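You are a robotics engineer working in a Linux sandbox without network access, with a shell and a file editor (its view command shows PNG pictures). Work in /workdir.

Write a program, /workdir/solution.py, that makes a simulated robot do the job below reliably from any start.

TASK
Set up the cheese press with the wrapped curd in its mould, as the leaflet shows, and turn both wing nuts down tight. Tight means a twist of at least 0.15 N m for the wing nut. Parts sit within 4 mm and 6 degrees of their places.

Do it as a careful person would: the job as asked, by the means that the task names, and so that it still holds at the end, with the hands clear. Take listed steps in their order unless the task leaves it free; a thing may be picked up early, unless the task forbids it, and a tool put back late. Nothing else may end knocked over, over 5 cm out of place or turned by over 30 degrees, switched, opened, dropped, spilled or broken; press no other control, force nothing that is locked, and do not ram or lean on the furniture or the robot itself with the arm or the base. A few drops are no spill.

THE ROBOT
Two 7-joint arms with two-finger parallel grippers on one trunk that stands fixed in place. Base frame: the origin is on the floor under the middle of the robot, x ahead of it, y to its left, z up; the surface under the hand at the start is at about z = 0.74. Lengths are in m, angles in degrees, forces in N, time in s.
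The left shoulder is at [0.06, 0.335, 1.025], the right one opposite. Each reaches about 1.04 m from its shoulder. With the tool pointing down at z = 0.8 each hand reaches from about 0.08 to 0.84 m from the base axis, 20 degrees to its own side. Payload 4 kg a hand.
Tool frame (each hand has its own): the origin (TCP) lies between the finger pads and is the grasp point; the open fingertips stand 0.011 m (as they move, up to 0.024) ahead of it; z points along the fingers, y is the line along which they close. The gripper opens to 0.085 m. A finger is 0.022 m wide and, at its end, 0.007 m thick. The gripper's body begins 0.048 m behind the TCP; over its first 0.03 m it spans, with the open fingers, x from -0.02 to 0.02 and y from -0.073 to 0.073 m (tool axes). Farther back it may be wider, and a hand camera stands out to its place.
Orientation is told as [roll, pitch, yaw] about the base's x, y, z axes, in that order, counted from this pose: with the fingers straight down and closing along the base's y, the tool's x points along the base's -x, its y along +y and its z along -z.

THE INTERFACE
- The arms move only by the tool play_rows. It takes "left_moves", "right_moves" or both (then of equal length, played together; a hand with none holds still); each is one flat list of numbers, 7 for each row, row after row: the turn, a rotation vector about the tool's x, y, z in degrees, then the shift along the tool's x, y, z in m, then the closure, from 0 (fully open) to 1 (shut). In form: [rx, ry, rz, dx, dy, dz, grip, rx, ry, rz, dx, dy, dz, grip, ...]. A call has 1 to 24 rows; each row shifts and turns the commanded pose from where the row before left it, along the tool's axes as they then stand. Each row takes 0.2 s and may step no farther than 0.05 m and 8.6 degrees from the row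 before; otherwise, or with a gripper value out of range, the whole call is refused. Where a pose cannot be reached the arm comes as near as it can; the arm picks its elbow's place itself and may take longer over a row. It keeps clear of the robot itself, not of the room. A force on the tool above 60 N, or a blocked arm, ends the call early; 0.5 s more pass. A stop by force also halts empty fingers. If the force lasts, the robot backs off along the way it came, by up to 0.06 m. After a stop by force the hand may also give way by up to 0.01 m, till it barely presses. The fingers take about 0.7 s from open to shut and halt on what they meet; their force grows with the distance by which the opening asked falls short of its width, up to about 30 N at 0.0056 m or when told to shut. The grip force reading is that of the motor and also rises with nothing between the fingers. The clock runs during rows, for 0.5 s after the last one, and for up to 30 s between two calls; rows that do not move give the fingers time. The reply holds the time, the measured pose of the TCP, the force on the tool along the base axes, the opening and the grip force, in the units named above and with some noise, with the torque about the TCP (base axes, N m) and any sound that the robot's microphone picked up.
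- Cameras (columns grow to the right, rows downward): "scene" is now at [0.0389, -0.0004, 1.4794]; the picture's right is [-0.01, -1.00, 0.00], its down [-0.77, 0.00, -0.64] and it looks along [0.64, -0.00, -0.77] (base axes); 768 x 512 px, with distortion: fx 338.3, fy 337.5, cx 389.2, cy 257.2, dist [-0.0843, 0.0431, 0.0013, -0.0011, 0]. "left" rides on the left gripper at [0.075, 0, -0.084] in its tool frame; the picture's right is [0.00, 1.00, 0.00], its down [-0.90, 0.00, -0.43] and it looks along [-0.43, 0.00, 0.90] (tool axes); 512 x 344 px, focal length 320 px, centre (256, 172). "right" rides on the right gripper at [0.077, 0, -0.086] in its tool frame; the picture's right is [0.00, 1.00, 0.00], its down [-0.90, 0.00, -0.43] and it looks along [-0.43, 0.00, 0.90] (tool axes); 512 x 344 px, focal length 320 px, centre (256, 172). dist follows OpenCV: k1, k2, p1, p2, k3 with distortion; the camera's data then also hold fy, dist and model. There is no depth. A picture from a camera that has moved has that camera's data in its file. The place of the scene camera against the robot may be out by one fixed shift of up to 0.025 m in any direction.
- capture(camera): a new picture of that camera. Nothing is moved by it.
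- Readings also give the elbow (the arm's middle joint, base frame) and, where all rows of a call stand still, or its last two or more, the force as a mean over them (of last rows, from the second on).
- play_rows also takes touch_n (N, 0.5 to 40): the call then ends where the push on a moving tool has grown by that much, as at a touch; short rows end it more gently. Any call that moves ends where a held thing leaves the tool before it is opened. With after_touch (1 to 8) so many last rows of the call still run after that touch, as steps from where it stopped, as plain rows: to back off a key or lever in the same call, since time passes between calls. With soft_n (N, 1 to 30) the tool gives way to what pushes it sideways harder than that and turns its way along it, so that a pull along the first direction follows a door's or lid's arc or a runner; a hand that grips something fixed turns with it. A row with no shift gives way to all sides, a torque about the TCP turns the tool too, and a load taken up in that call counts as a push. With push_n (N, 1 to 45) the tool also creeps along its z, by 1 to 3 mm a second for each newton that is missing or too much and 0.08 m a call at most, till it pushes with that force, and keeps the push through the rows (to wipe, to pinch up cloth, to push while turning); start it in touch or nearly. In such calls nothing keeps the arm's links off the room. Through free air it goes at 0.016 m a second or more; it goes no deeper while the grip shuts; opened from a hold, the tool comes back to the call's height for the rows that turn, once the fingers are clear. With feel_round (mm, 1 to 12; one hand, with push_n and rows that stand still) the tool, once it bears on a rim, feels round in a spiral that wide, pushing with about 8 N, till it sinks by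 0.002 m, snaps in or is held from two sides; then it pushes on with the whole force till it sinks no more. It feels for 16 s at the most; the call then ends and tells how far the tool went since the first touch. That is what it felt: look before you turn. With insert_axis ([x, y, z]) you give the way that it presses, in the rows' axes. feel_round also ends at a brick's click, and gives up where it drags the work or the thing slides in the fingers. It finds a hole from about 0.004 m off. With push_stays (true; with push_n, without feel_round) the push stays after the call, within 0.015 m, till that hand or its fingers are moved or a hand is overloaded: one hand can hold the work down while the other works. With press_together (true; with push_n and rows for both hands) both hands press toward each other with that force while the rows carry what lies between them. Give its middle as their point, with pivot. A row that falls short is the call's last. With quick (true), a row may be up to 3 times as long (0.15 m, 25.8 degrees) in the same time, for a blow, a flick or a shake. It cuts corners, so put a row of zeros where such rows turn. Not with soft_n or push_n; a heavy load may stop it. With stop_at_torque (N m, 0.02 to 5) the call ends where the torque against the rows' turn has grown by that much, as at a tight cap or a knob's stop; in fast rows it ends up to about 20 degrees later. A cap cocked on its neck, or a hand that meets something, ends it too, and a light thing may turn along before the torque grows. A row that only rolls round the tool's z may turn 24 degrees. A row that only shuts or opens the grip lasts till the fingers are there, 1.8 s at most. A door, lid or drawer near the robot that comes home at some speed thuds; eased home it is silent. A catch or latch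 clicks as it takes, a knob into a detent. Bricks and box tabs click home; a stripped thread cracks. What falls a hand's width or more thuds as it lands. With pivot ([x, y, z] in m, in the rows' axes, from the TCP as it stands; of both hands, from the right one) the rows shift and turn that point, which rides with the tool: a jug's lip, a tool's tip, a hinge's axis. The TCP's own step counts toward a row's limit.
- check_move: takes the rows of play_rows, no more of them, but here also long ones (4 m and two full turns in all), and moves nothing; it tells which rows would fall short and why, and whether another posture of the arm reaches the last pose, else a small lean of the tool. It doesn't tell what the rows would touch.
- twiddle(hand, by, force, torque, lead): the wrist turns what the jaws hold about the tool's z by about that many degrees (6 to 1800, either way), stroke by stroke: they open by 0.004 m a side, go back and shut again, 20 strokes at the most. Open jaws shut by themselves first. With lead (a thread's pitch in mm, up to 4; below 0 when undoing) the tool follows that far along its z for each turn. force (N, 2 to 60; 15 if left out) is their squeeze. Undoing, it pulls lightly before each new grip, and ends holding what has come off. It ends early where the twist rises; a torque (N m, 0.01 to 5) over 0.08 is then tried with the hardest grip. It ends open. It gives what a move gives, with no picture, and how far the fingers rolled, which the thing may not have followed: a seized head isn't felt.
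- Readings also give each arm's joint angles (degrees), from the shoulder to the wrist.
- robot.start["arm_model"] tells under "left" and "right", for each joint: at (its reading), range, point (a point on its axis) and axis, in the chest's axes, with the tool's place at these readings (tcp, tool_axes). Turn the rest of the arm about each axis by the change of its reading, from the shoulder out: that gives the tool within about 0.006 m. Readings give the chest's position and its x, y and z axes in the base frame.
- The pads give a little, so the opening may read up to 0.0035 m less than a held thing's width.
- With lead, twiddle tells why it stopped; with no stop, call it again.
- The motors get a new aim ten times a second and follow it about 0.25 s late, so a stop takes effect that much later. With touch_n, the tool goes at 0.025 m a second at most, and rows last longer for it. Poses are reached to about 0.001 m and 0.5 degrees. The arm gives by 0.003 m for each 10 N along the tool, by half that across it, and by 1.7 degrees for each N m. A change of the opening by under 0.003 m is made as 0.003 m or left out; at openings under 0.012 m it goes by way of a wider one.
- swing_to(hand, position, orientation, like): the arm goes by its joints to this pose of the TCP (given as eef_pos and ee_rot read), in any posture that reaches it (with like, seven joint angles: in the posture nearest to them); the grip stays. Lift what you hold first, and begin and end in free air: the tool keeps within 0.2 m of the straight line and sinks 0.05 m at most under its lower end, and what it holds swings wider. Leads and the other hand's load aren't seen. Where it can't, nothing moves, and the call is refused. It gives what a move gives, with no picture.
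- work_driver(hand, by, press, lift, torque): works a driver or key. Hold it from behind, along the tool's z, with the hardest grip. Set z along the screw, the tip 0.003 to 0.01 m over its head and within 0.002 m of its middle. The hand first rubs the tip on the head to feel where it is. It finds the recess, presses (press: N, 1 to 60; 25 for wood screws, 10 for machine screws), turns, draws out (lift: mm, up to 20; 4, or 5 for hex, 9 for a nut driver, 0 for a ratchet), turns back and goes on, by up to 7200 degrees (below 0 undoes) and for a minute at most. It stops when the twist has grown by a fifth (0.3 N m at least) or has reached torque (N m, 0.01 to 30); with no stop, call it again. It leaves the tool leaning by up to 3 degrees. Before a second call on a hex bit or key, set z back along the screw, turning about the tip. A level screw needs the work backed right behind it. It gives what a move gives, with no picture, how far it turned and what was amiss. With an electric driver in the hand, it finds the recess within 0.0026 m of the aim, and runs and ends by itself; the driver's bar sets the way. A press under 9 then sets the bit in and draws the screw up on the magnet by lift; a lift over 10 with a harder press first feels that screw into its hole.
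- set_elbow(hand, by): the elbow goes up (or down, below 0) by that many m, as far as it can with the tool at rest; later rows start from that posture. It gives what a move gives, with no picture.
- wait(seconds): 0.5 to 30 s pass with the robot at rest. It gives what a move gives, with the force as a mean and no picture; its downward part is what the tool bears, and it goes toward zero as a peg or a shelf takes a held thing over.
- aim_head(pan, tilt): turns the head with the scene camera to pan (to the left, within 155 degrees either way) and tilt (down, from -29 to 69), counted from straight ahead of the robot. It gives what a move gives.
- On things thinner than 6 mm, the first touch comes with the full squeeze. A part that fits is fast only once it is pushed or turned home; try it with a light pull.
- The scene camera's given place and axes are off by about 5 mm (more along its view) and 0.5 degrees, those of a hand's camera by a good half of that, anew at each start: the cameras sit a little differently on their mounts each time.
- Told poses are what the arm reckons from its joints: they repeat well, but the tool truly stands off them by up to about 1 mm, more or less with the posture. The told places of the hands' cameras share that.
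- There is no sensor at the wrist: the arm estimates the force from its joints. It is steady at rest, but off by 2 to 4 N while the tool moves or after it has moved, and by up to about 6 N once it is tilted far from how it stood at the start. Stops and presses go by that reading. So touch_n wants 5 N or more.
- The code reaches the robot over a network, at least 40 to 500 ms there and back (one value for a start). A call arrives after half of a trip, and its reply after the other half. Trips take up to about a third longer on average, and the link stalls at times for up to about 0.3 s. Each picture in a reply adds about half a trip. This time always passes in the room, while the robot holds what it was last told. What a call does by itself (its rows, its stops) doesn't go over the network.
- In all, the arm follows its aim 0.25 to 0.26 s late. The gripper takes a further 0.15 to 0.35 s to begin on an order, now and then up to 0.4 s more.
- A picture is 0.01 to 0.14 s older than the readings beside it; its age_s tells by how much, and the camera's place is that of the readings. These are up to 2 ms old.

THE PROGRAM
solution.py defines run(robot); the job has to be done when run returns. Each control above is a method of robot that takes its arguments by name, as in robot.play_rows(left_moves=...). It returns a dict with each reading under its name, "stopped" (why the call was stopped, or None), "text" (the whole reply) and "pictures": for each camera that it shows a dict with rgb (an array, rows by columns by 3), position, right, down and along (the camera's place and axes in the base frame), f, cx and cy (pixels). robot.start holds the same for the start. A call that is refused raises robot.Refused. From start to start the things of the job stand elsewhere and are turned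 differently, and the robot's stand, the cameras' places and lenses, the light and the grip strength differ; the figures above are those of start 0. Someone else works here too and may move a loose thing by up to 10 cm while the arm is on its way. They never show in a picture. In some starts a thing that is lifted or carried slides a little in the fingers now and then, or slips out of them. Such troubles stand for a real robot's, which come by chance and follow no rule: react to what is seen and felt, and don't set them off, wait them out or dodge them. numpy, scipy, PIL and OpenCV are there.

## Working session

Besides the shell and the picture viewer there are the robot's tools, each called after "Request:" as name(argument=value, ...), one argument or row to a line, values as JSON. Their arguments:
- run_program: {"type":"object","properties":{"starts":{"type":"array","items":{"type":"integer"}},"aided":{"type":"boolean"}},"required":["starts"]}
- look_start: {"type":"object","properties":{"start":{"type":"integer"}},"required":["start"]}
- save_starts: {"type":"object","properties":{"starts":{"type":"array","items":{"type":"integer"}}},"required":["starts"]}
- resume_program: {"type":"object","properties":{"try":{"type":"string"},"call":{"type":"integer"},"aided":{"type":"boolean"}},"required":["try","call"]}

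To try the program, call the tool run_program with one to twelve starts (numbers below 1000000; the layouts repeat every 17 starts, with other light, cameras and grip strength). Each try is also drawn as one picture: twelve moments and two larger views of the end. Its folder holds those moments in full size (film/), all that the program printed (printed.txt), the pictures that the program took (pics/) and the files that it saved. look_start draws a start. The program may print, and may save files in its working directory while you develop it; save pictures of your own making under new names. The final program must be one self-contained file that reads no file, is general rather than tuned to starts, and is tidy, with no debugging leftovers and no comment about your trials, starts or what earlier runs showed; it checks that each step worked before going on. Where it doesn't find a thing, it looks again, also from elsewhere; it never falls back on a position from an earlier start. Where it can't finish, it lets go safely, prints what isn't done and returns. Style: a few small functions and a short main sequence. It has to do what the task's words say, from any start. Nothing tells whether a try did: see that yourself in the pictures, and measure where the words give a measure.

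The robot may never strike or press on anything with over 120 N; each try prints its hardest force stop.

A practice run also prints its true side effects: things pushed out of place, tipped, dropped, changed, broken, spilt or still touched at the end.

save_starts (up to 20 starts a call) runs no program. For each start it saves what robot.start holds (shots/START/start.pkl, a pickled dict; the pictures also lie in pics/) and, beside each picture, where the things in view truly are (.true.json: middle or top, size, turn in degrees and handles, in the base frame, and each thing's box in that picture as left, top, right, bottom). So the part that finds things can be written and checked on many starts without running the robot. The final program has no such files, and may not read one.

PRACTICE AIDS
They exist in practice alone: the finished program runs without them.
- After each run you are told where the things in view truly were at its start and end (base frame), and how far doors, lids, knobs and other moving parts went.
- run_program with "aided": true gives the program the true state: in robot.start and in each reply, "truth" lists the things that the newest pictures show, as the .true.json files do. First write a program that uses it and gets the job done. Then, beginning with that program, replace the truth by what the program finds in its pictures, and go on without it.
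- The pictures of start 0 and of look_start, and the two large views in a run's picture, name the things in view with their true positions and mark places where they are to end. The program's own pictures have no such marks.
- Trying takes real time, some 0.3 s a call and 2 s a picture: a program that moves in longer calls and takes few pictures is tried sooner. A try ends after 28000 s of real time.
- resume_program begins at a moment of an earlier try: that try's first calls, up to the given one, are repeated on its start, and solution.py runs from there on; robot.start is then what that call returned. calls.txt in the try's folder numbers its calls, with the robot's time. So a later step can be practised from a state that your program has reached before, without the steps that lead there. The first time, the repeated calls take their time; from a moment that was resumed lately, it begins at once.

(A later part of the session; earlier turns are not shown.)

```bash
cd /workdir; ls; ls src dev data runs; cat src/a_geometry.py
```

```text
data
dev
pics
runs
shots
solution.py
src
start0
data:
lens0.pkl
survey_0.pkl
survey_1.pkl
survey_10.pkl
survey_11.pkl
survey_12.pkl
survey_13.pkl
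survey_14.pkl
survey_15.pkl
survey_16.pkl
survey_2.pkl
survey_3.pkl
survey_4.pkl
survey_5.pkl
survey_6.pkl
survey_7.pkl
survey_8.pkl
survey_9.pkl

dev:
base.py
c1.py
e1.py
e10.py
e11.py
e12.py
e13.py
e2.py
e3.py
e4.py
e5.py
e6.py
e7.py
e8.py
e9.py
geo.py
lib.py
mont.py
t1.py
t2.py

runs:
002_start7
003_start0
004_start0
005_start0
006_start0
007_start0
008_start0
009_start0
010_start0
011_start0
012_start0
013_start0
014_start0
015_start0
016_start0
017_start0
019_start0
020_start1
020_start10
020_start11
020_start12
020_start2
020_start3
020_start4
020_start5
020_start6
020_start7
020_start8
020_start9
021_start13
021_start14
021_start15
021_start16

src:
a_geometry.py
b_parts.py
c_vision.py
"""Sets up the cheese press and turns both wing nuts down tight.

The parts are modelled as solids whose edges are fitted to the hand cameras' pictures. The press base is
first set down near the robot, where both hands can work from straight above; the parts then go on in the
leaflet's order. Lengths are in metres, angles in degrees.
"""
import itertools

import cv2
import numpy as np
from scipy.spatial.transform import Rotation

MM = 0.001
X, Y, Z = np.eye(3)
SIDES = (-1, 1)
DOWN = np.diag([-1.0, 1.0, -1.0])


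class Trouble(Exception):
    """A step did not work."""


# ---------------------------------------------------------------- poses (4 x 4 matrices)

def length(v):
    return np.linalg.norm(v, axis=-1)


def unit(v):
    return v / (length(v)[..., None] + 1e-12)


def pose(position=(0, 0, 0), axes=np.eye(3)):
    T = np.eye(4)
    T[:3, :3], T[:3, 3] = axes, position
    return T


def turn(vector):
    return pose(axes=Rotation.from_rotvec(np.asarray(vector, float), degrees=True).as_matrix())


def turn_of(T):
    return Rotation.from_matrix(T[:3, :3]).as_rotvec(degrees=True)


def inverse(T):
    return np.linalg.inv(T)


def apply(T, points):
    return np.asarray(points) @ T[:3, :3].T + T[:3, 3]


def moved(T, shift=(0, 0, 0), spin=(0, 0, 0)):
    """T shifted, and turned about its own origin, along the base's axes."""
    return pose(T[:3, 3] + shift, turn(spin)[:3, :3] @ T[:3, :3])


def swing_between(a, b):
    """The smallest rotation vector that takes direction a to direction b."""
    axis = np.cross(a, b)
    return unit(axis + 1e-9 * X) * np.degrees(np.arctan2(length(axis), a @ b))


def tilt(T):
    return length(swing_between(T[:3, 2], Z))


def heading(v):
    return np.degrees(np.arctan2(v[1], v[0]))


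def wrap(angle, period=360):
    return (angle + period / 2) % period - period / 2


def hand_down(position, yaw, pitch=0):
    """A tool pose that points down; its camera is on the robot's side at yaw 0 and leads the pitch."""
    return pose(position) @ turn(yaw * Z) @ pose(axes=DOWN) @ turn(pitch * Y)


# ---------------------------------------------------------------- solids

def line(a, b, step):
    """Points along a line, each with its direction."""
    n = int(length(b - a) / step) + 1
    return np.hstack([a + np.outer((np.arange(n) + 0.5) / n, b - a), np.tile(unit(b - a), (n, 1))])


class Tube:
    """An upright tube, sized in millimetres; without height it is a mere ring."""

    def __init__(self, inner, outer, low, high, x=0, y=0):
        self.inner, self.outer, self.low, self.high = MM * np.array([inner, outer, low, high], float)
        self.axis = MM * np.array([x, y, 0.0])

    def edges(self, step, eye):
        found = []
        for radius, z in itertools.product({self.inner, self.outer} - {0}, {self.low, self.high}):
            a = np.linspace(0, 2 * np.pi, int(2 * np.pi * radius / step) + 4, endpoint=False)
            out = np.stack([np.cos(a), np.sin(a), 0 * a], 1)
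            found.append(np.hstack([self.axis + radius * out + z * Z, np.cross(Z, out)]))
        sight = (eye - self.axis)[:2]
        if self.high > self.low and length(sight) > self.outer:
            for side in (-1, 1):
                a = np.arctan2(sight[1], sight[0]) + side * np.arccos(self.outer / length(sight))
                foot = self.axis + self.outer * np.array([np.cos(a), np.sin(a), 0])
                found.append(line(foot + self.low * Z, foot + self.high * Z, step))
        return np.vstack(found)

    def distance(self, points):
        r, z = length((points - self.axis)[:, :2]), points[:, 2]
        across = np.maximum(r - self.outer, self.inner - r if self.inner else -1)
        along = np.maximum(z - self.high, self.low - z)
        return np.minimum(np.maximum(across, along), 0) + np.hypot(np.maximum(across, 0), np.maximum(along, 0))

    def hides(self, points, eye, skin):
        p, d = points - self.axis, eye - points + 1e-9
        a, b = (d[:, :2] ** 2).sum(1), (p * d)[:, :2].sum(1)
        root = np.sqrt(np.maximum(b * b - a * ((p[:, :2] ** 2).sum(1) - (self.outer - skin) ** 2), 0))
        faces = np.sort((np.array([[self.low + skin], [self.high - skin]]) - p[:, 2]) / d[:, 2], 0)
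        enter = np.maximum(np.maximum((-b - root) / a, faces[0]), 0)
        leave = np.minimum(np.minimum((-b + root) / a, faces[1]), 1)
        widest = np.maximum(*(length((p + t[:, None] * d)[:, :2]) for t in (enter, leave)))
        return (enter < leave) & (widest > self.inner + skin) & (self.high > self.low)


class Prism:
    """A convex outline drawn out along a vector, sized in millimetres."""

    def __init__(self, outline, depth):
        near, depth = MM * np.array(outline, float), MM * np.array(depth, float)
        after = np.roll(near, 1, 0)
        self.lines = [*zip(near, after), *zip(near + depth, after + depth), *zip(near, near + depth)]
        normals = unit(np.vstack([np.cross(after - near, depth), depth, depth]))
        anchors = np.vstack([near, near[0], near[0] + depth])
        self.normals = normals * np.sign(((anchors - near.mean(0) - depth / 2) * normals).sum(1))[:, None]
        self.offsets = (self.normals * anchors).sum(1)

    def edges(self, step, eye):
        return np.vstack([line(a, b, step) for a, b in self.lines])

    def distance(self, points):
        return (points @ self.normals.T - self.offsets).max(1)

    def hides(self, points, eye, skin):
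        rate = (eye - points) @ self.normals.T + 1e-12
        t = (self.offsets - skin - points @ self.normals.T) / rate
        return np.where(rate < 0, t, 0).max(1).clip(0) < np.where(rate > 0, t, 1).min(1).clip(max=1)


def box(x0, x1, y0, y1, z0, z1):
    return Prism([(x0, y0, z0), (x1, y0, z0), (x1, y1, z0), (x0, y1, z0)], (0, 0, z1 - z0))


class Body:
    """Solids at a pose."""

    def __init__(self, solids, step=2, T=np.eye(4)):
        self.solids, self.step, self.T = solids, step * MM, T
        self.wire = np.vstack([s.edges(2 * self.step, eye)[:, :3] for s in solids for eye in (X, Y)])
        self.middle = (self.wire.min(0) + self.wire.max(0)) / 2
        self.radius = length(self.wire - self.middle).max()

    @property
    def centre(self):
        return apply(self.T, self.middle)

    def points(self):
        return apply(self.T, self.wire)

    def distance(self, points):
        local = apply(inverse(self.T), points)
        return np.min([s.distance(local) for s in self.solids], 0)

    def gap(self, other):
        apart = length(self.centre - other.centre) - self.radius - other.radius
        if apart > 0.03:
            return apart
        return min(self.distance(other.points()).min(), other.distance(self.points()).min())

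    def edges(self, eye):
        """Points and directions of all edges and of the outlines that an eye sees of the round sides."""
        found = np.vstack([s.edges(self.step, apply(inverse(self.T), eye)) for s in self.solids])
        return apply(self.T, found[:, :3]), found[:, 3:] @ self.T[:3, :3].T

    def hides(self, points, eye, skin):
        hidden = np.zeros(len(points), bool)
        near = length(np.cross(unit(points - eye), self.centre - eye)) < self.radius + 0.003
        if near.any():
            back = inverse(self.T)
            local, eye = apply(back, points[near]), apply(back, eye)
            hidden[near] = np.any([s.hides(local, eye, skin) for s in self.solids], 0)
        return hidden


def fingertip(opening):
    """How far the fingertips stand ahead of the TCP."""
    return np.sqrt(0.0575 ** 2 - (opening / 2 - 0.0055) ** 2) - 0.033


def pads(opening):
    half, tip = opening / 2 / MM, fingertip(opening) / MM
    outline = [(11, 37.5), (11, 3), (8, 0), (-8, 0), (-11, 3), (-11, 37.5)]
    return [Prism([(x, s * half, tip - z) for x, z in outline], (0, s * 7.5, 0)) for s in SIDES]


def links(opening):
    half, tip = opening / 2 / MM, fingertip(opening) / MM
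    finger = [(half + 8, tip - 4), (half + 14, tip - 10), (half + 22, tip - 38), (half + 8, tip - 38)]
    knuckle = [(half + 9, tip - 40), (half + 27, tip - 40), (max(half + 31, 62), -60), (62, -95), (8, -95)]
    return [Prism([(-x, s * y, z) for y, z in outline], (2 * x, 0, 0))
            for s in SIDES for outline, x in ((finger, 7.5), (knuckle, 19))]


def gripper(opening, T=np.eye(4)):
    """The fingers with the palm, the wrist and the camera."""
    rest = [Tube(0, 40, -140, -63), Tube(0, 50, -340, -140), box(30, 100, -28, 28, -130, -70),
            box(30, 85, -50, 50, -200, -135)]
    return Body(pads(opening) + links(opening) + rest, 3, T)
```

```bash
cd /workdir; cat src/b_parts.py src/c_vision.py dev/lib.py dev/t2.py
```

```text
# ---------------------------------------------------------------- the parts, each with its origin under its foot

ROD_X, ROD_TOP = 78 * MM, 164 * MM
WING = [(8, 2), (18.5, 7), (20, 20.5), (15, 23), (8, 15)]
SOLIDS = {
    'board': [box(-310, 310, -130, 130, 0, 9)],
    'base': [box(-105, 105, -65, 65, 0, 26), *(Tube(0, 4, 26, 164, s * 78) for s in SIDES),
             *(Tube(0, 2.5, 26, 34, s * 40, t * 40) for s in SIDES for t in SIDES)],
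    'dish': [Tube(0, 54, 0, 4), Tube(51, 54, 0, 18), Tube(0, 25, 4, 10)],
    'mould': [Tube(26, 29.5, 0, 66)],
    'curd': [Tube(0, 24, 0, 40)],
    'follower': [Tube(0, 25, 0, 14), Tube(0, 8, 14, 40)],
    'block': [Tube(9, 20, 0, 34)],
    'bar': [box(-98, 98, -16, 16, 0, 18), *(Tube(0, 5.5, 18, 18, s * 78) for s in SIDES)],
    'nut': [Tube(5, 9, 0, 15.5), *(Prism([(s * x, -2.2, z) for x, z in WING], (0, 4.4, 0)) for s in SIDES)],
}


# ---------------------------------------------------------------- seeing

class View:
    """A hand camera's picture, ready for fitting."""

    def __init__(self, picture, arm):
        self.arm, self.f, self.middle = arm, picture['f'], np.array([picture['cx'], picture['cy']]) - 0.5
        self.told = pose(picture['position'], np.transpose([picture[k] for k in ('right', 'down', 'along')]))
        self.pads, self.links = Body(pads(arm.width), 2, arm.T), Body(links(arm.width), 10, arm.T)
        red, green, blue = cv2.split(np.log(cv2.GaussianBlur(np.float32(picture['rgb']), (0, 0), 0.8) + 6))
        self.colour = cv2.merge([(red + green) / 2, red - green, green - blue])
        self.slopes = [cv2.Sobel(self.colour * np.float32([1, 2, 1.5]), -1, *d, scale=1 / 8)
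                       for d in ((1, 0), (0, 1))]
        self.faint = 0.01 + np.median(np.hypot(*map(length, self.slopes)))

    @property
    def T(self):
        return self.told @ self.arm.lens

    def project(self, points):
        local = apply(inverse(self.T), points)
        return self.middle + self.f * local[..., :2] / np.maximum(local[..., 2:], 0.01)

    def shows(self, points, bodies=()):
        """Which of the points lie in the picture with nothing in front of them."""
        eye = self.T[:3, 3]
        seen = (np.abs(self.project(points) - self.middle) < self.middle - 3).all(1)
        for body in {self.pads, self.links, *bodies}:
            seen[seen] = ~body.hides(points[seen], eye, (0.15 if body in bodies else -0.8) * MM)
        return seen

    def read(self, image, pixels):
        return cv2.remap(image, np.float32(pixels), None, cv2.INTER_LINEAR, borderMode=cv2.BORDER_REPLICATE)

    def edge_marks(self, body, others, offsets):
        """Looks across each visible edge point of the body for edges in the picture.

        Returns the points, how each moves its edge in the picture, and the edges found at the offsets."""
        points, directions = body.edges(self.T[:3, 3])
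        seen = self.shows(points, [body, *others])
        points, directions = points[seen], directions[seen]
        pixels = self.project(points)
        along = self.project(points + 1e-4 * directions) - pixels
        across = unit(along)[:, ::-1] * (1, -1)
        rates = np.stack([((self.project(points + 1e-4 * e) - pixels) * across).sum(1) for e in (X, Y, Z)], 1) / 1e-4
        keep = length(along) > 0.35e-4 * length(rates)
        points, pixels, across, rates = points[keep], pixels[keep], across[keep], rates[keep]
        if not keep.any():
            return points, rates, np.zeros((0, len(offsets)), np.float32)
        dx, dy = (self.read(s, pixels[:, None] + offsets[:, None] * across[:, None]) for s in self.slopes)
        nx, ny = np.float32(across.T[:, :, None, None])
        rise, slant = length(dx * nx + dy * ny), length(dx * ny - dy * nx)
        peak = np.pad((rise[:, 1:-1] > rise[:, :-2]) & (rise[:, 1:-1] >= rise[:, 2:]), ((0, 0), (1, 1)))
        strength = np.maximum(rise - 1.5 * slant, 0) ** 2
        return points, rates, peak * strength / (strength + self.faint ** 2)


def freedom(shift, spin, axes=np.eye(3)):
    """The motions a fit may make: columns of one standard deviation, from millimetres and degrees."""
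    spread = np.r_[MM * np.broadcast_to(shift, 3), np.broadcast_to(spin, 3)]
    return (np.kron(np.eye(2), axes) * spread)[:, spread > 0]


def twist_rates(points, rates, origin):
    return np.hstack([rates, np.radians(np.cross(points - origin, rates))])


def best_motion(rates, marks, offsets, start, scale, blur, search):
    """The motion that lays the model's edges on the marks: a random search, then weighted least squares."""
    motion = np.zeros(rates.shape[1])
    if search:
        table = cv2.GaussianBlur(marks, (0, 1), 2 * blur) * 5 * blur
        table = np.minimum(table, 1)
        random, rows = np.random.default_rng(0), np.arange(len(rates))[::1 + len(rates) // 400]
        for spread in scale * np.array([1, 0.4, 0.15]):
            trials = motion + spread * random.normal(size=(1200, len(motion))) * (np.arange(1200) > 0)[:, None]
            cells = np.rint(2 * (trials @ rates[rows].T - offsets[0])).astype(int).clip(0, len(offsets) - 1)
            motion = trials[np.argmax(table[rows, cells].mean(1) - 0.004 * ((trials + start) ** 2).sum(1))]
    for width in blur * np.linspace(1.2, 0.8, 8):
        pull = marks * np.exp(-0.5 * ((offsets - (rates @ motion)[:, None]) / width) ** 2)
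        weight = 0.2 / blur ** 2 * pull.sum(1) / (pull.sum(1) + 0.3)
        wanted = pull @ offsets / (pull.sum(1) + 1e-9)
        motion = np.linalg.solve(rates.T * weight @ rates + np.eye(len(motion)), rates.T @ (weight * wanted) - start)
    return motion


def fit(body, views, motions, others=(), arms=()):
    """Moves the body until its edges match the views. The cameras of the arms named are adjusted with it."""
    lens_motions = freedom([3, 3, 6], 0.4)
    total = np.zeros(motions.shape[1] + 6 * len(arms))
    targets = [(view, body) for view in views] + [(view, view.pads) for view in views if view.arm in arms]
    size = max(view.f / length(view.T[:3, 3] - body.centre) for view in views)
    reach = size * (np.abs(motions[:3]).max() + np.radians(np.abs(motions[3:]).max()) * body.radius)
    for scale in (1, 0.4, 0.15, 0.05):
        count = int(4 * reach * scale + 8)
        offsets = np.arange(-count, count + 1, dtype=np.float32) / 2
        rates, marks = [], []
        for view, target in targets:
            points, rate, mark = view.edge_marks(target, others, offsets)
            own = twist_rates(points, rate, body.centre) @ motions * (target is body)
            lens = -twist_rates(points, rate, view.T[:3, 3]) @ np.kron(np.eye(2), view.T[:3, :3]) @ lens_motions
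            rates.append(np.hstack([own] + [lens * (arm is view.arm) for arm in arms]))
            marks.append(mark)
        rates, marks = np.vstack(rates), np.vstack(marks)
        if len(marks) < 20:
            return 0.0
        motion = best_motion(rates, marks, offsets, total, scale, max(0.9, reach * scale / 8), scale > 0.1)
        total += motion
        twist, centre = motions @ motion[:motions.shape[1]], body.centre
        body.T = pose(centre + twist[:3]) @ turn(twist[3:]) @ pose(-centre) @ body.T
        for arm, change in zip(arms, motion[motions.shape[1]:].reshape(-1, 6) @ lens_motions.T):
            arm.lens = arm.lens @ pose(change[:3]) @ turn(change[3:])
    return match(body, views, others)


def match(body, views, others=()):
    """The share of the body's visible edges that the views bear out."""
    offsets = np.arange(-4, 5, dtype=np.float32) / 2
    marks = np.vstack([view.edge_marks(body, others, offsets)[2] for view in views])
    return float((marks * np.exp(-0.5 * (offsets / 1.2) ** 2)).max(1).sum() / (len(marks) + 10))


import json, pickle, sys, time, glob, os, types
SRC = ''.join(open(f).read() for f in sorted(glob.glob('/workdir/src/[a-f]_*.py')))
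exec(compile(SRC, 'src', 'exec'))
np.set_printoptions(precision=4, suppress=True, linewidth=200)
def fake(name='right'): return types.SimpleNamespace(name=name, lens=np.eye(4), T=np.eye(4), width=0.085)
def cam_in_tool(x=0.077, z=-0.086):
    s = np.radians(25.5); return pose([x, 0, z], np.transpose([[0, 1, 0], [-np.cos(s), 0, -np.sin(s)], [-np.sin(s), 0, np.cos(s)]]))
def mkview(pic, arm, T=None, w=0.085):
    told = pose(pic['position'], np.transpose([pic[k] for k in ('right', 'down', 'along')]))
    arm.T = told @ inverse(cam_in_tool()) if T is None else T; arm.width = w
    v = View(pic, arm); v.rgb = pic['rgb']; return v
def loadview(path, arm, w=0.085):
    d = json.load(open(path + '.json')); d['rgb'] = cv2.imread(path + '.png')[:, :, ::-1].copy()
    v = mkview(d, arm, w=w); v.name = os.path.basename(path); return v
def overlay(v, bodies, others=(), crop=None, sc=3, size=None):
    im = cv2.resize(v.rgb[:, :, ::-1], None, fx=sc, fy=sc, interpolation=cv2.INTER_CUBIC)
    for b in bodies:
        offs = np.arange(-4, 5, dtype=np.float32) / 2
        P, _, m = v.edge_marks(b, [o for o in [*others, *bodies] if o is not b], offs)
        s = (m * np.exp(-0.5 * (offs / 1.2) ** 2)).max(1) if len(m) else []
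        for p, k in zip(v.project(P), s): cv2.circle(im, tuple(int(x) for x in np.rint(((p + 0.5) * sc - 0.5) * 4)), 4, (255, 255, 0) if k > 0.4 else (0, 0, 255), -1, cv2.LINE_AA, 2)
    if crop is not None:
        c = v.project(crop.centre); r = size or 1.15 * crop.radius * v.f / length(v.T[:3, 3] - crop.centre)
        M = np.float32([[1, 0, (r - c[0]) * sc], [0, 1, (r - c[1]) * sc]]); im = cv2.warpAffine(im, M, (int(2 * r * sc),) * 2)
    return im
def sheet(ims, cols, cell=None, out='/workdir/pics/m.png', labels=None):
    if cell: ims = [cv2.resize(i, (cell, int(cell * i.shape[0] / i.shape[1])), interpolation=cv2.INTER_AREA) for i in ims]
    for i, l in zip(ims, labels or []): cv2.putText(i, l, (3, 14), 0, 0.45, (255, 255, 255), 1)
    while len(ims) % cols: ims.append(np.zeros_like(ims[0]))
    cv2.imwrite(out, np.vstack([np.hstack(ims[i:i + cols]) for i in range(0, len(ims), cols)]))
def survey_data(i):
    D = pickle.load(open(f'/workdir/data/survey_{i}.pkl', 'rb')); arms = {n: fake(n) for n in ('left', 'right')}
    views = [mkview(e['pic'], arms[e['arm']], pose(e['p'], e['R']), e['w']) for e in D['log']]
    T = []
    for e in D['log']:
        for t in e['truth']:
            if not any(t['name'] == u['name'] and length(np.subtract(t['centre'], u['centre'])) < 0.005 for u in T): T.append(t)
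    for t in T: t['kind'] = t['name'].split()[-1]
    return arms, views, T, D['start']
exec(open('/workdir/dev/lib.py').read())
def padcal(arm, views):
    # fit pads as a body, then turn the found motion into a lens change
    v = views[0]; T0 = v.pads.T
    for k in range(2):
        marks = []
        dummy = Body([box(0,1,0,1,0,1)], 2, v.pads.T @ pose([0,0,-0.3]) @ pose([0.076,0,0.1]))
        dummy.T = v.pads.T @ pose([0,0,0.0]); dummy.edges = lambda eye: (np.zeros((1,3)), np.array([X]))
        fit(dummy, views, freedom([6 if k == 0 else 1, 0, 0], 0), arms=[arm])
    return np.mean([match(v.pads, [v]) for v in views])
if __name__ == '__main__':
  R = []
  for i in range(17):
    arms, views, T, _ = survey_data(i)
    for a in arms.values():
        s = padcal(a, [v for v in views if v.arm is a][:3]); R.append(np.r_[a.lens[:3, 3] * 1000, turn_of(a.lens), s])
        print(i, a.name, np.round(R[-1], 2))
  print(np.mean(R, 0), np.std(R, 0))
```

```bash
cd /workdir; cat dev/base.py; cat dev/c1.py
```

```text
import numpy as np, cv2, pickle, time
from scipy.spatial.transform import Rotation as Rot

DOWN = np.diag([-1.0, 1.0, -1.0])
def rotv(v): return Rot.from_rotvec(np.asarray(v, float), degrees=True).as_matrix()
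def unit(v): v = np.asarray(v, float); return v / np.linalg.norm(v)
def rpy(r): return Rot.from_euler('xyz', r, degrees=True).as_matrix() @ DOWN
def to_rpy(R): return Rot.from_matrix(R @ DOWN.T).as_euler('xyz', degrees=True)
CAM = np.array([0.076, 0, -0.085]); CAMTILT = 25.5

class Arm:
    def __init__(s, robot, name):
        s.robot, s.name = robot, name; s.kin = Kin(robot.start, name) if 'arm_model' in robot.start else Kin(MODEL, name)
        s.take(robot.start); s.p, s.R = s.mp.copy(), s.mR.copy(); s.grip = float(np.clip(1 - s.width / 0.085, 0, 1))
        if s.grip < 0.01: s.grip = 0.0
    def take(s, r):
        n = s.name
        s.last = r
        s.mp = np.array(r[n + '_eef_pos']); s.mR = rpy(r[n + '_ee_rot'])
        s.force = np.array(r[n + '_contact_force']); s.width = r[n + '_gripper_width']; s.q = np.array(r[n + '_joint angles'])
        s.torque = np.array(r[n + '_torque'])
    def rows(s, p, R, step=0.045, turn=8.0, grip=None, p0=None, R0=None):
        p0 = s.p if p0 is None else p0; R0 = s.R if R0 is None else R0
        rv = Rot.from_matrix(R0.T @ R).as_rotvec(degrees=True)
        n = max(1, int(np.ceil(max(np.linalg.norm(p - p0) / step, np.linalg.norm(rv) / turn))))
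        out = []
        for i in range(n):
            Ri = R0 @ rotv(rv * i / n)
            out.append([*(rv / n), *(Ri.T @ (p - p0) / n), s.grip if grip is None else grip])
        return out
    def play(s, rows, **kw):
        for i in range(0, len(rows), 24):
            part = rows[i:i + 24]
            r = s.robot.play_rows(**{s.name + '_moves': [float(x) for row in part for x in row]}, **kw)
            s.take(r); s.grip = part[-1][6]
            if r['stopped'] or kw.get('push_n') or kw.get('soft_n'):
                s.p, s.R = s.mp.copy(), s.mR.copy()
                if r['stopped']: return r
            else:
                for row in part:
                    s.p = s.p + s.R @ np.array(row[3:6]); s.R = s.R @ rotv(row[:3])
        return r
    def go(s, p, R=None, step=0.045, turn=8.0, grip=None, hold=0, **kw):
        R = s.R if R is None else R
        rows = s.rows(np.asarray(p, float), R, step, turn, grip)
        rows += [[0] * 6 + [rows[-1][6]]] * hold
        return s.play(rows, **kw)
    def to(s, p, R=None, tol=0.0004, **kw):
        R = s.R if R is None else R; p = np.asarray(p, float)
        for k in range(3):
            s.p, s.R = s.mp.copy(), s.mR.copy()
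            r = s.go(p, R, **kw)
            if r['stopped'] or (np.linalg.norm(s.mp - p) < tol and Rot.from_matrix(s.mR.T @ R).magnitude() < 0.005): break
        return r
    def fly(s, p, R, grip=None, step=0.045):
        p = np.asarray(p, float); p0, R0 = s.mp.copy(), s.mR.copy(); s.p, s.R = p0, R0
        ax = np.cross(R0[:, 2], R[:, 2]); ang = np.degrees(np.arctan2(np.linalg.norm(ax), R0[:, 2] @ R[:, 2]))
        lean = ax / (np.linalg.norm(ax) + 1e-12) * ang
        roll = Rot.from_matrix((rotv(lean) @ R0).T @ R).as_rotvec(degrees=True)[2]
        q, e = s.kin.ik(p, R, s.q); sg = 1 if s.name == 'left' else -1
        roll += 360 * round((sg * (q[6] - s.q[6]) - roll) / 360)
        n = int(max(np.linalg.norm(p - p0) / step, np.hypot(ang, roll) / 8)) + 1
        rows = []; pose = lambda k: rotv(lean * k / n) @ R0 @ rotv([0, 0, roll * k / n])
        for k in range(n):
            rows.append([*Rot.from_matrix(pose(k).T @ pose(k + 1)).as_rotvec(degrees=True), *(pose(k).T @ (p - p0) / n), s.grip if grip is None else grip])
        print('   fly', np.round(q), round(e, 4), round(roll))
        return s.play(rows)
    def jaw(s, w):
        return s.play([[0] * 6 + [float(np.clip(1 - w / 0.085, 0, 1))]])
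    def swing(s, p, R, like=None):
        kw = {} if like is None else {'like': [float(x) for x in like]}
        r = s.robot.swing_to(hand=s.name, position=[float(x) for x in p], orientation=[float(x) for x in to_rpy(R)], **kw)
        s.take(r); s.p, s.R = np.array(p, float), R
        return r
    def snap(s):
        return s.robot.capture(camera=s.name)['pictures'][s.name]
    def show(s, tag=''):
        print(tag, s.name, 'p', s.mp, 'err', np.round((s.mp - s.p) * 1000, 1), 'rot', np.round(to_rpy(s.mR), 1), 'F', s.force, 'T', s.torque, 'w', s.width, 'gf', s.last[s.name + '_gripper_force'], 'q', s.q, 'stop', str(s.last['stopped'])[:110], 't', s.last['clock'])

def tool(yaw=0, pitch=0, roll=0):
    return rotv([0, 0, yaw]) @ rotv([0, pitch, 0]) @ rotv([roll, 0, 0]) @ DOWN
def view_pose(target, dist, R):
    along = R @ np.array([-0.43, 0, 0.903])
    return np.asarray(target) - along * dist - R @ CAM
def truth(r, name):
    return [t for t in r['truth'] if t['name'] == name]
def tip(w): return 0.011 + np.sqrt(0.0575**2 - (w / 2 - 0.0055)**2) - 0.044
def tr(robot, name, i=0):
    r = robot.capture(camera='scene'); return truth(r, name)[i]
class Kin:
    def __init__(s, start, name):
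        m = start['arm_model'][name]
        s.at = np.array(m['at']); s.lo, s.hi = np.array(m['range']).T
        C = np.array(start['chest axes']).T; o = np.array(start['chest position'])
        s.pt = np.array(m['point']) @ C.T + o; s.ax = np.array(m['axis']) @ C.T
        s.ax /= np.linalg.norm(s.ax, axis=1)[:, None]
        s.tcp = C @ m['tcp'] + o; s.R0 = C @ np.array(m['tool_axes']).T
    def fk(s, q):
        R, t = np.eye(3), np.zeros(3); pts, axs = [], []
        Q = Rot.from_rotvec(s.ax * (q - s.at)[:, None], degrees=True).as_matrix()
        for i in range(7):
            pts.append(R @ s.pt[i] + t); axs.append(R @ s.ax[i])
            t = t + R @ (s.pt[i] - Q[i] @ s.pt[i]); R = R @ Q[i]
        return R @ s.tcp + t, R @ s.R0, np.array(pts), np.array(axs)
    def ik(s, p, R, q0, q3=-40):
        q = np.array(q0, float)
        for it in range(80):
            pp, RR, pts, axs = s.fk(q)
            e = np.r_[p - pp, 0.3 * Rot.from_matrix(R @ RR.T).as_rotvec(), 0.05 * np.radians(q3 - q[2])]
            if np.linalg.norm(e) < 1e-4: break
            J = np.vstack([np.cross(axs, pp - pts).T, 0.3 * axs.T, 0.05 * np.eye(7)[2]])
            dq = np.degrees(np.linalg.solve(J.T @ J + 1e-4 * np.eye(7), J.T @ e))
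            q = q + dq * min(1, 20 / np.abs(dq).max())
            q[3] = max(q[3], 5)
        q[6] = (q[6] + 180) % 360 - 180
        return q, np.linalg.norm(e[:6])

np.set_printoptions(precision=4, suppress=True, linewidth=200)
up = np.array([0, 0, 1.0])
def trs(robot, name, i=0):
    t = tr(robot, name, i); print('   TRUE', name, t['centre'], t['yaw'], t['tilt'], t['foot_top_z']); return t
MODEL = {'arm_model': {'left': {'at': [-4.42, 16.14, -37.02, 87.66, 9.82, 79.45, 146.66], 'range': [[-175.0, 175.0], [-126.0, 126.0], [-175.0, 175.0], [2.0, 145.0], [-175.0, 175.0], [-117.0, 117.0], [-175.0, 175.0]], 'point': [[0.06, 0.33, -0.1284], [0.0596, 0.3354, 0.0], [0.1174, 0.3462, 0.2021], [0.1724, 0.3454, 0.4052], [0.3404, 0.2275, 0.3683], [0.4273, 0.1701, 0.349], [0.4274, 0.17, 0.1815]], 'axis': [[0.0, 0.0, -1.0], [-0.077, 0.997, 0.0], [0.2771, 0.0214, 0.9606], [0.5152, 0.8406, -0.1674], [0.8217, -0.5399, -0.1825], [0.5492, 0.8357, 0.0003], [0.0006, -0.0001, -1.0]], 'slides': [False, False, False, False, False, False, False], 'tcp': [0.4275, 0.1699, 0.0395], 'tool_axes': [[-1.0, -0.0005, -0.0006], [-0.0005, 1.0, -0.0001], [0.0006, -0.0001, -1.0]]}, 'right': {'at': [-38.36, 39.21, -68.66, 81.88, 36.37, 83.22, 150.04], 'range': [[-175.0, 175.0], [-126.0, 126.0], [-175.0, 175.0], [2.0, 145.0], [-175.0, 175.0], [-117.0, 117.0], [-175.0, 175.0]], 'point': [[0.06, -0.33, -0.1284], [0.0567, -0.3342, 0.0], [0.157, -0.4217, 0.163], [0.2591, -0.4996, 0.3298], [0.4364, -0.3919, 0.3089], [0.5275, -0.3394, 0.2964], [0.5274, -0.3393, 0.1289]], 'axis': [[0.0, 0.0, 1.0], [0.6206, 0.7841, 0.0], [-0.4957, 0.3923, -0.7749], [-0.3401, 0.7333, 0.5888], [-0.8612, -0.4944, 0.1183], [-0.4979, 0.8672, -0.0001], [0.0002, 0.0003, 1.0]], 'slides': [False, False, False, False, False, False, False], 'tcp':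 [0.5274, -0.3393, -0.0131], 'tool_axes': [[-1.0, 0.0017, 0.0001], [0.0017, 1.0, -0.0003], [-0.0002, -0.0003, -1.0]]}}, 'chest axes': [[1.0, -0.0004, 0.0], [0.0004, 1.0, 0.0], [0.0, 0.0, 1.0]], 'chest position': [-0.0, 0.0, 1.0248]}
def print(*a): pass
def run(robot):
    log = []
    arms = {n: Arm(robot, n) for n in ('left', 'right')}
    for n, sg in (('right', -1), ('left', 1)):
        A = arms[n]; A.fly([0.52, sg * 0.40, 1.03], tool(sg * 90)); A.fly([0.52, sg * 0.40, 1.03], tool(180))
    for n, sg in (('right', -1), ('left', 1)):
        A = arms[n]
        for y, lean in ((0.34, 7), (0.34, 25), (0.17, 25), (0.17, 7), (0, 7), (0, 25)):
            R = tool(180) @ rotv([0, lean, 0])
            A.fly(np.array([0.52, sg * y, 1.32]) + R[:, 2] * 0.3095, R)
            r = robot.capture(camera=n); pic = r['pictures'][n]
            log.append(dict(arm=n, pic=pic, truth=r['truth'], p=A.mp, R=A.mR, w=A.width, q=A.q))
        A.fly([0.52, sg * 0.40, 1.03], tool(180))
    pickle.dump(dict(log=log, start={k: v for k, v in robot.start.items() if k != 'pictures'}), open('survey.pkl', 'wb'))
```

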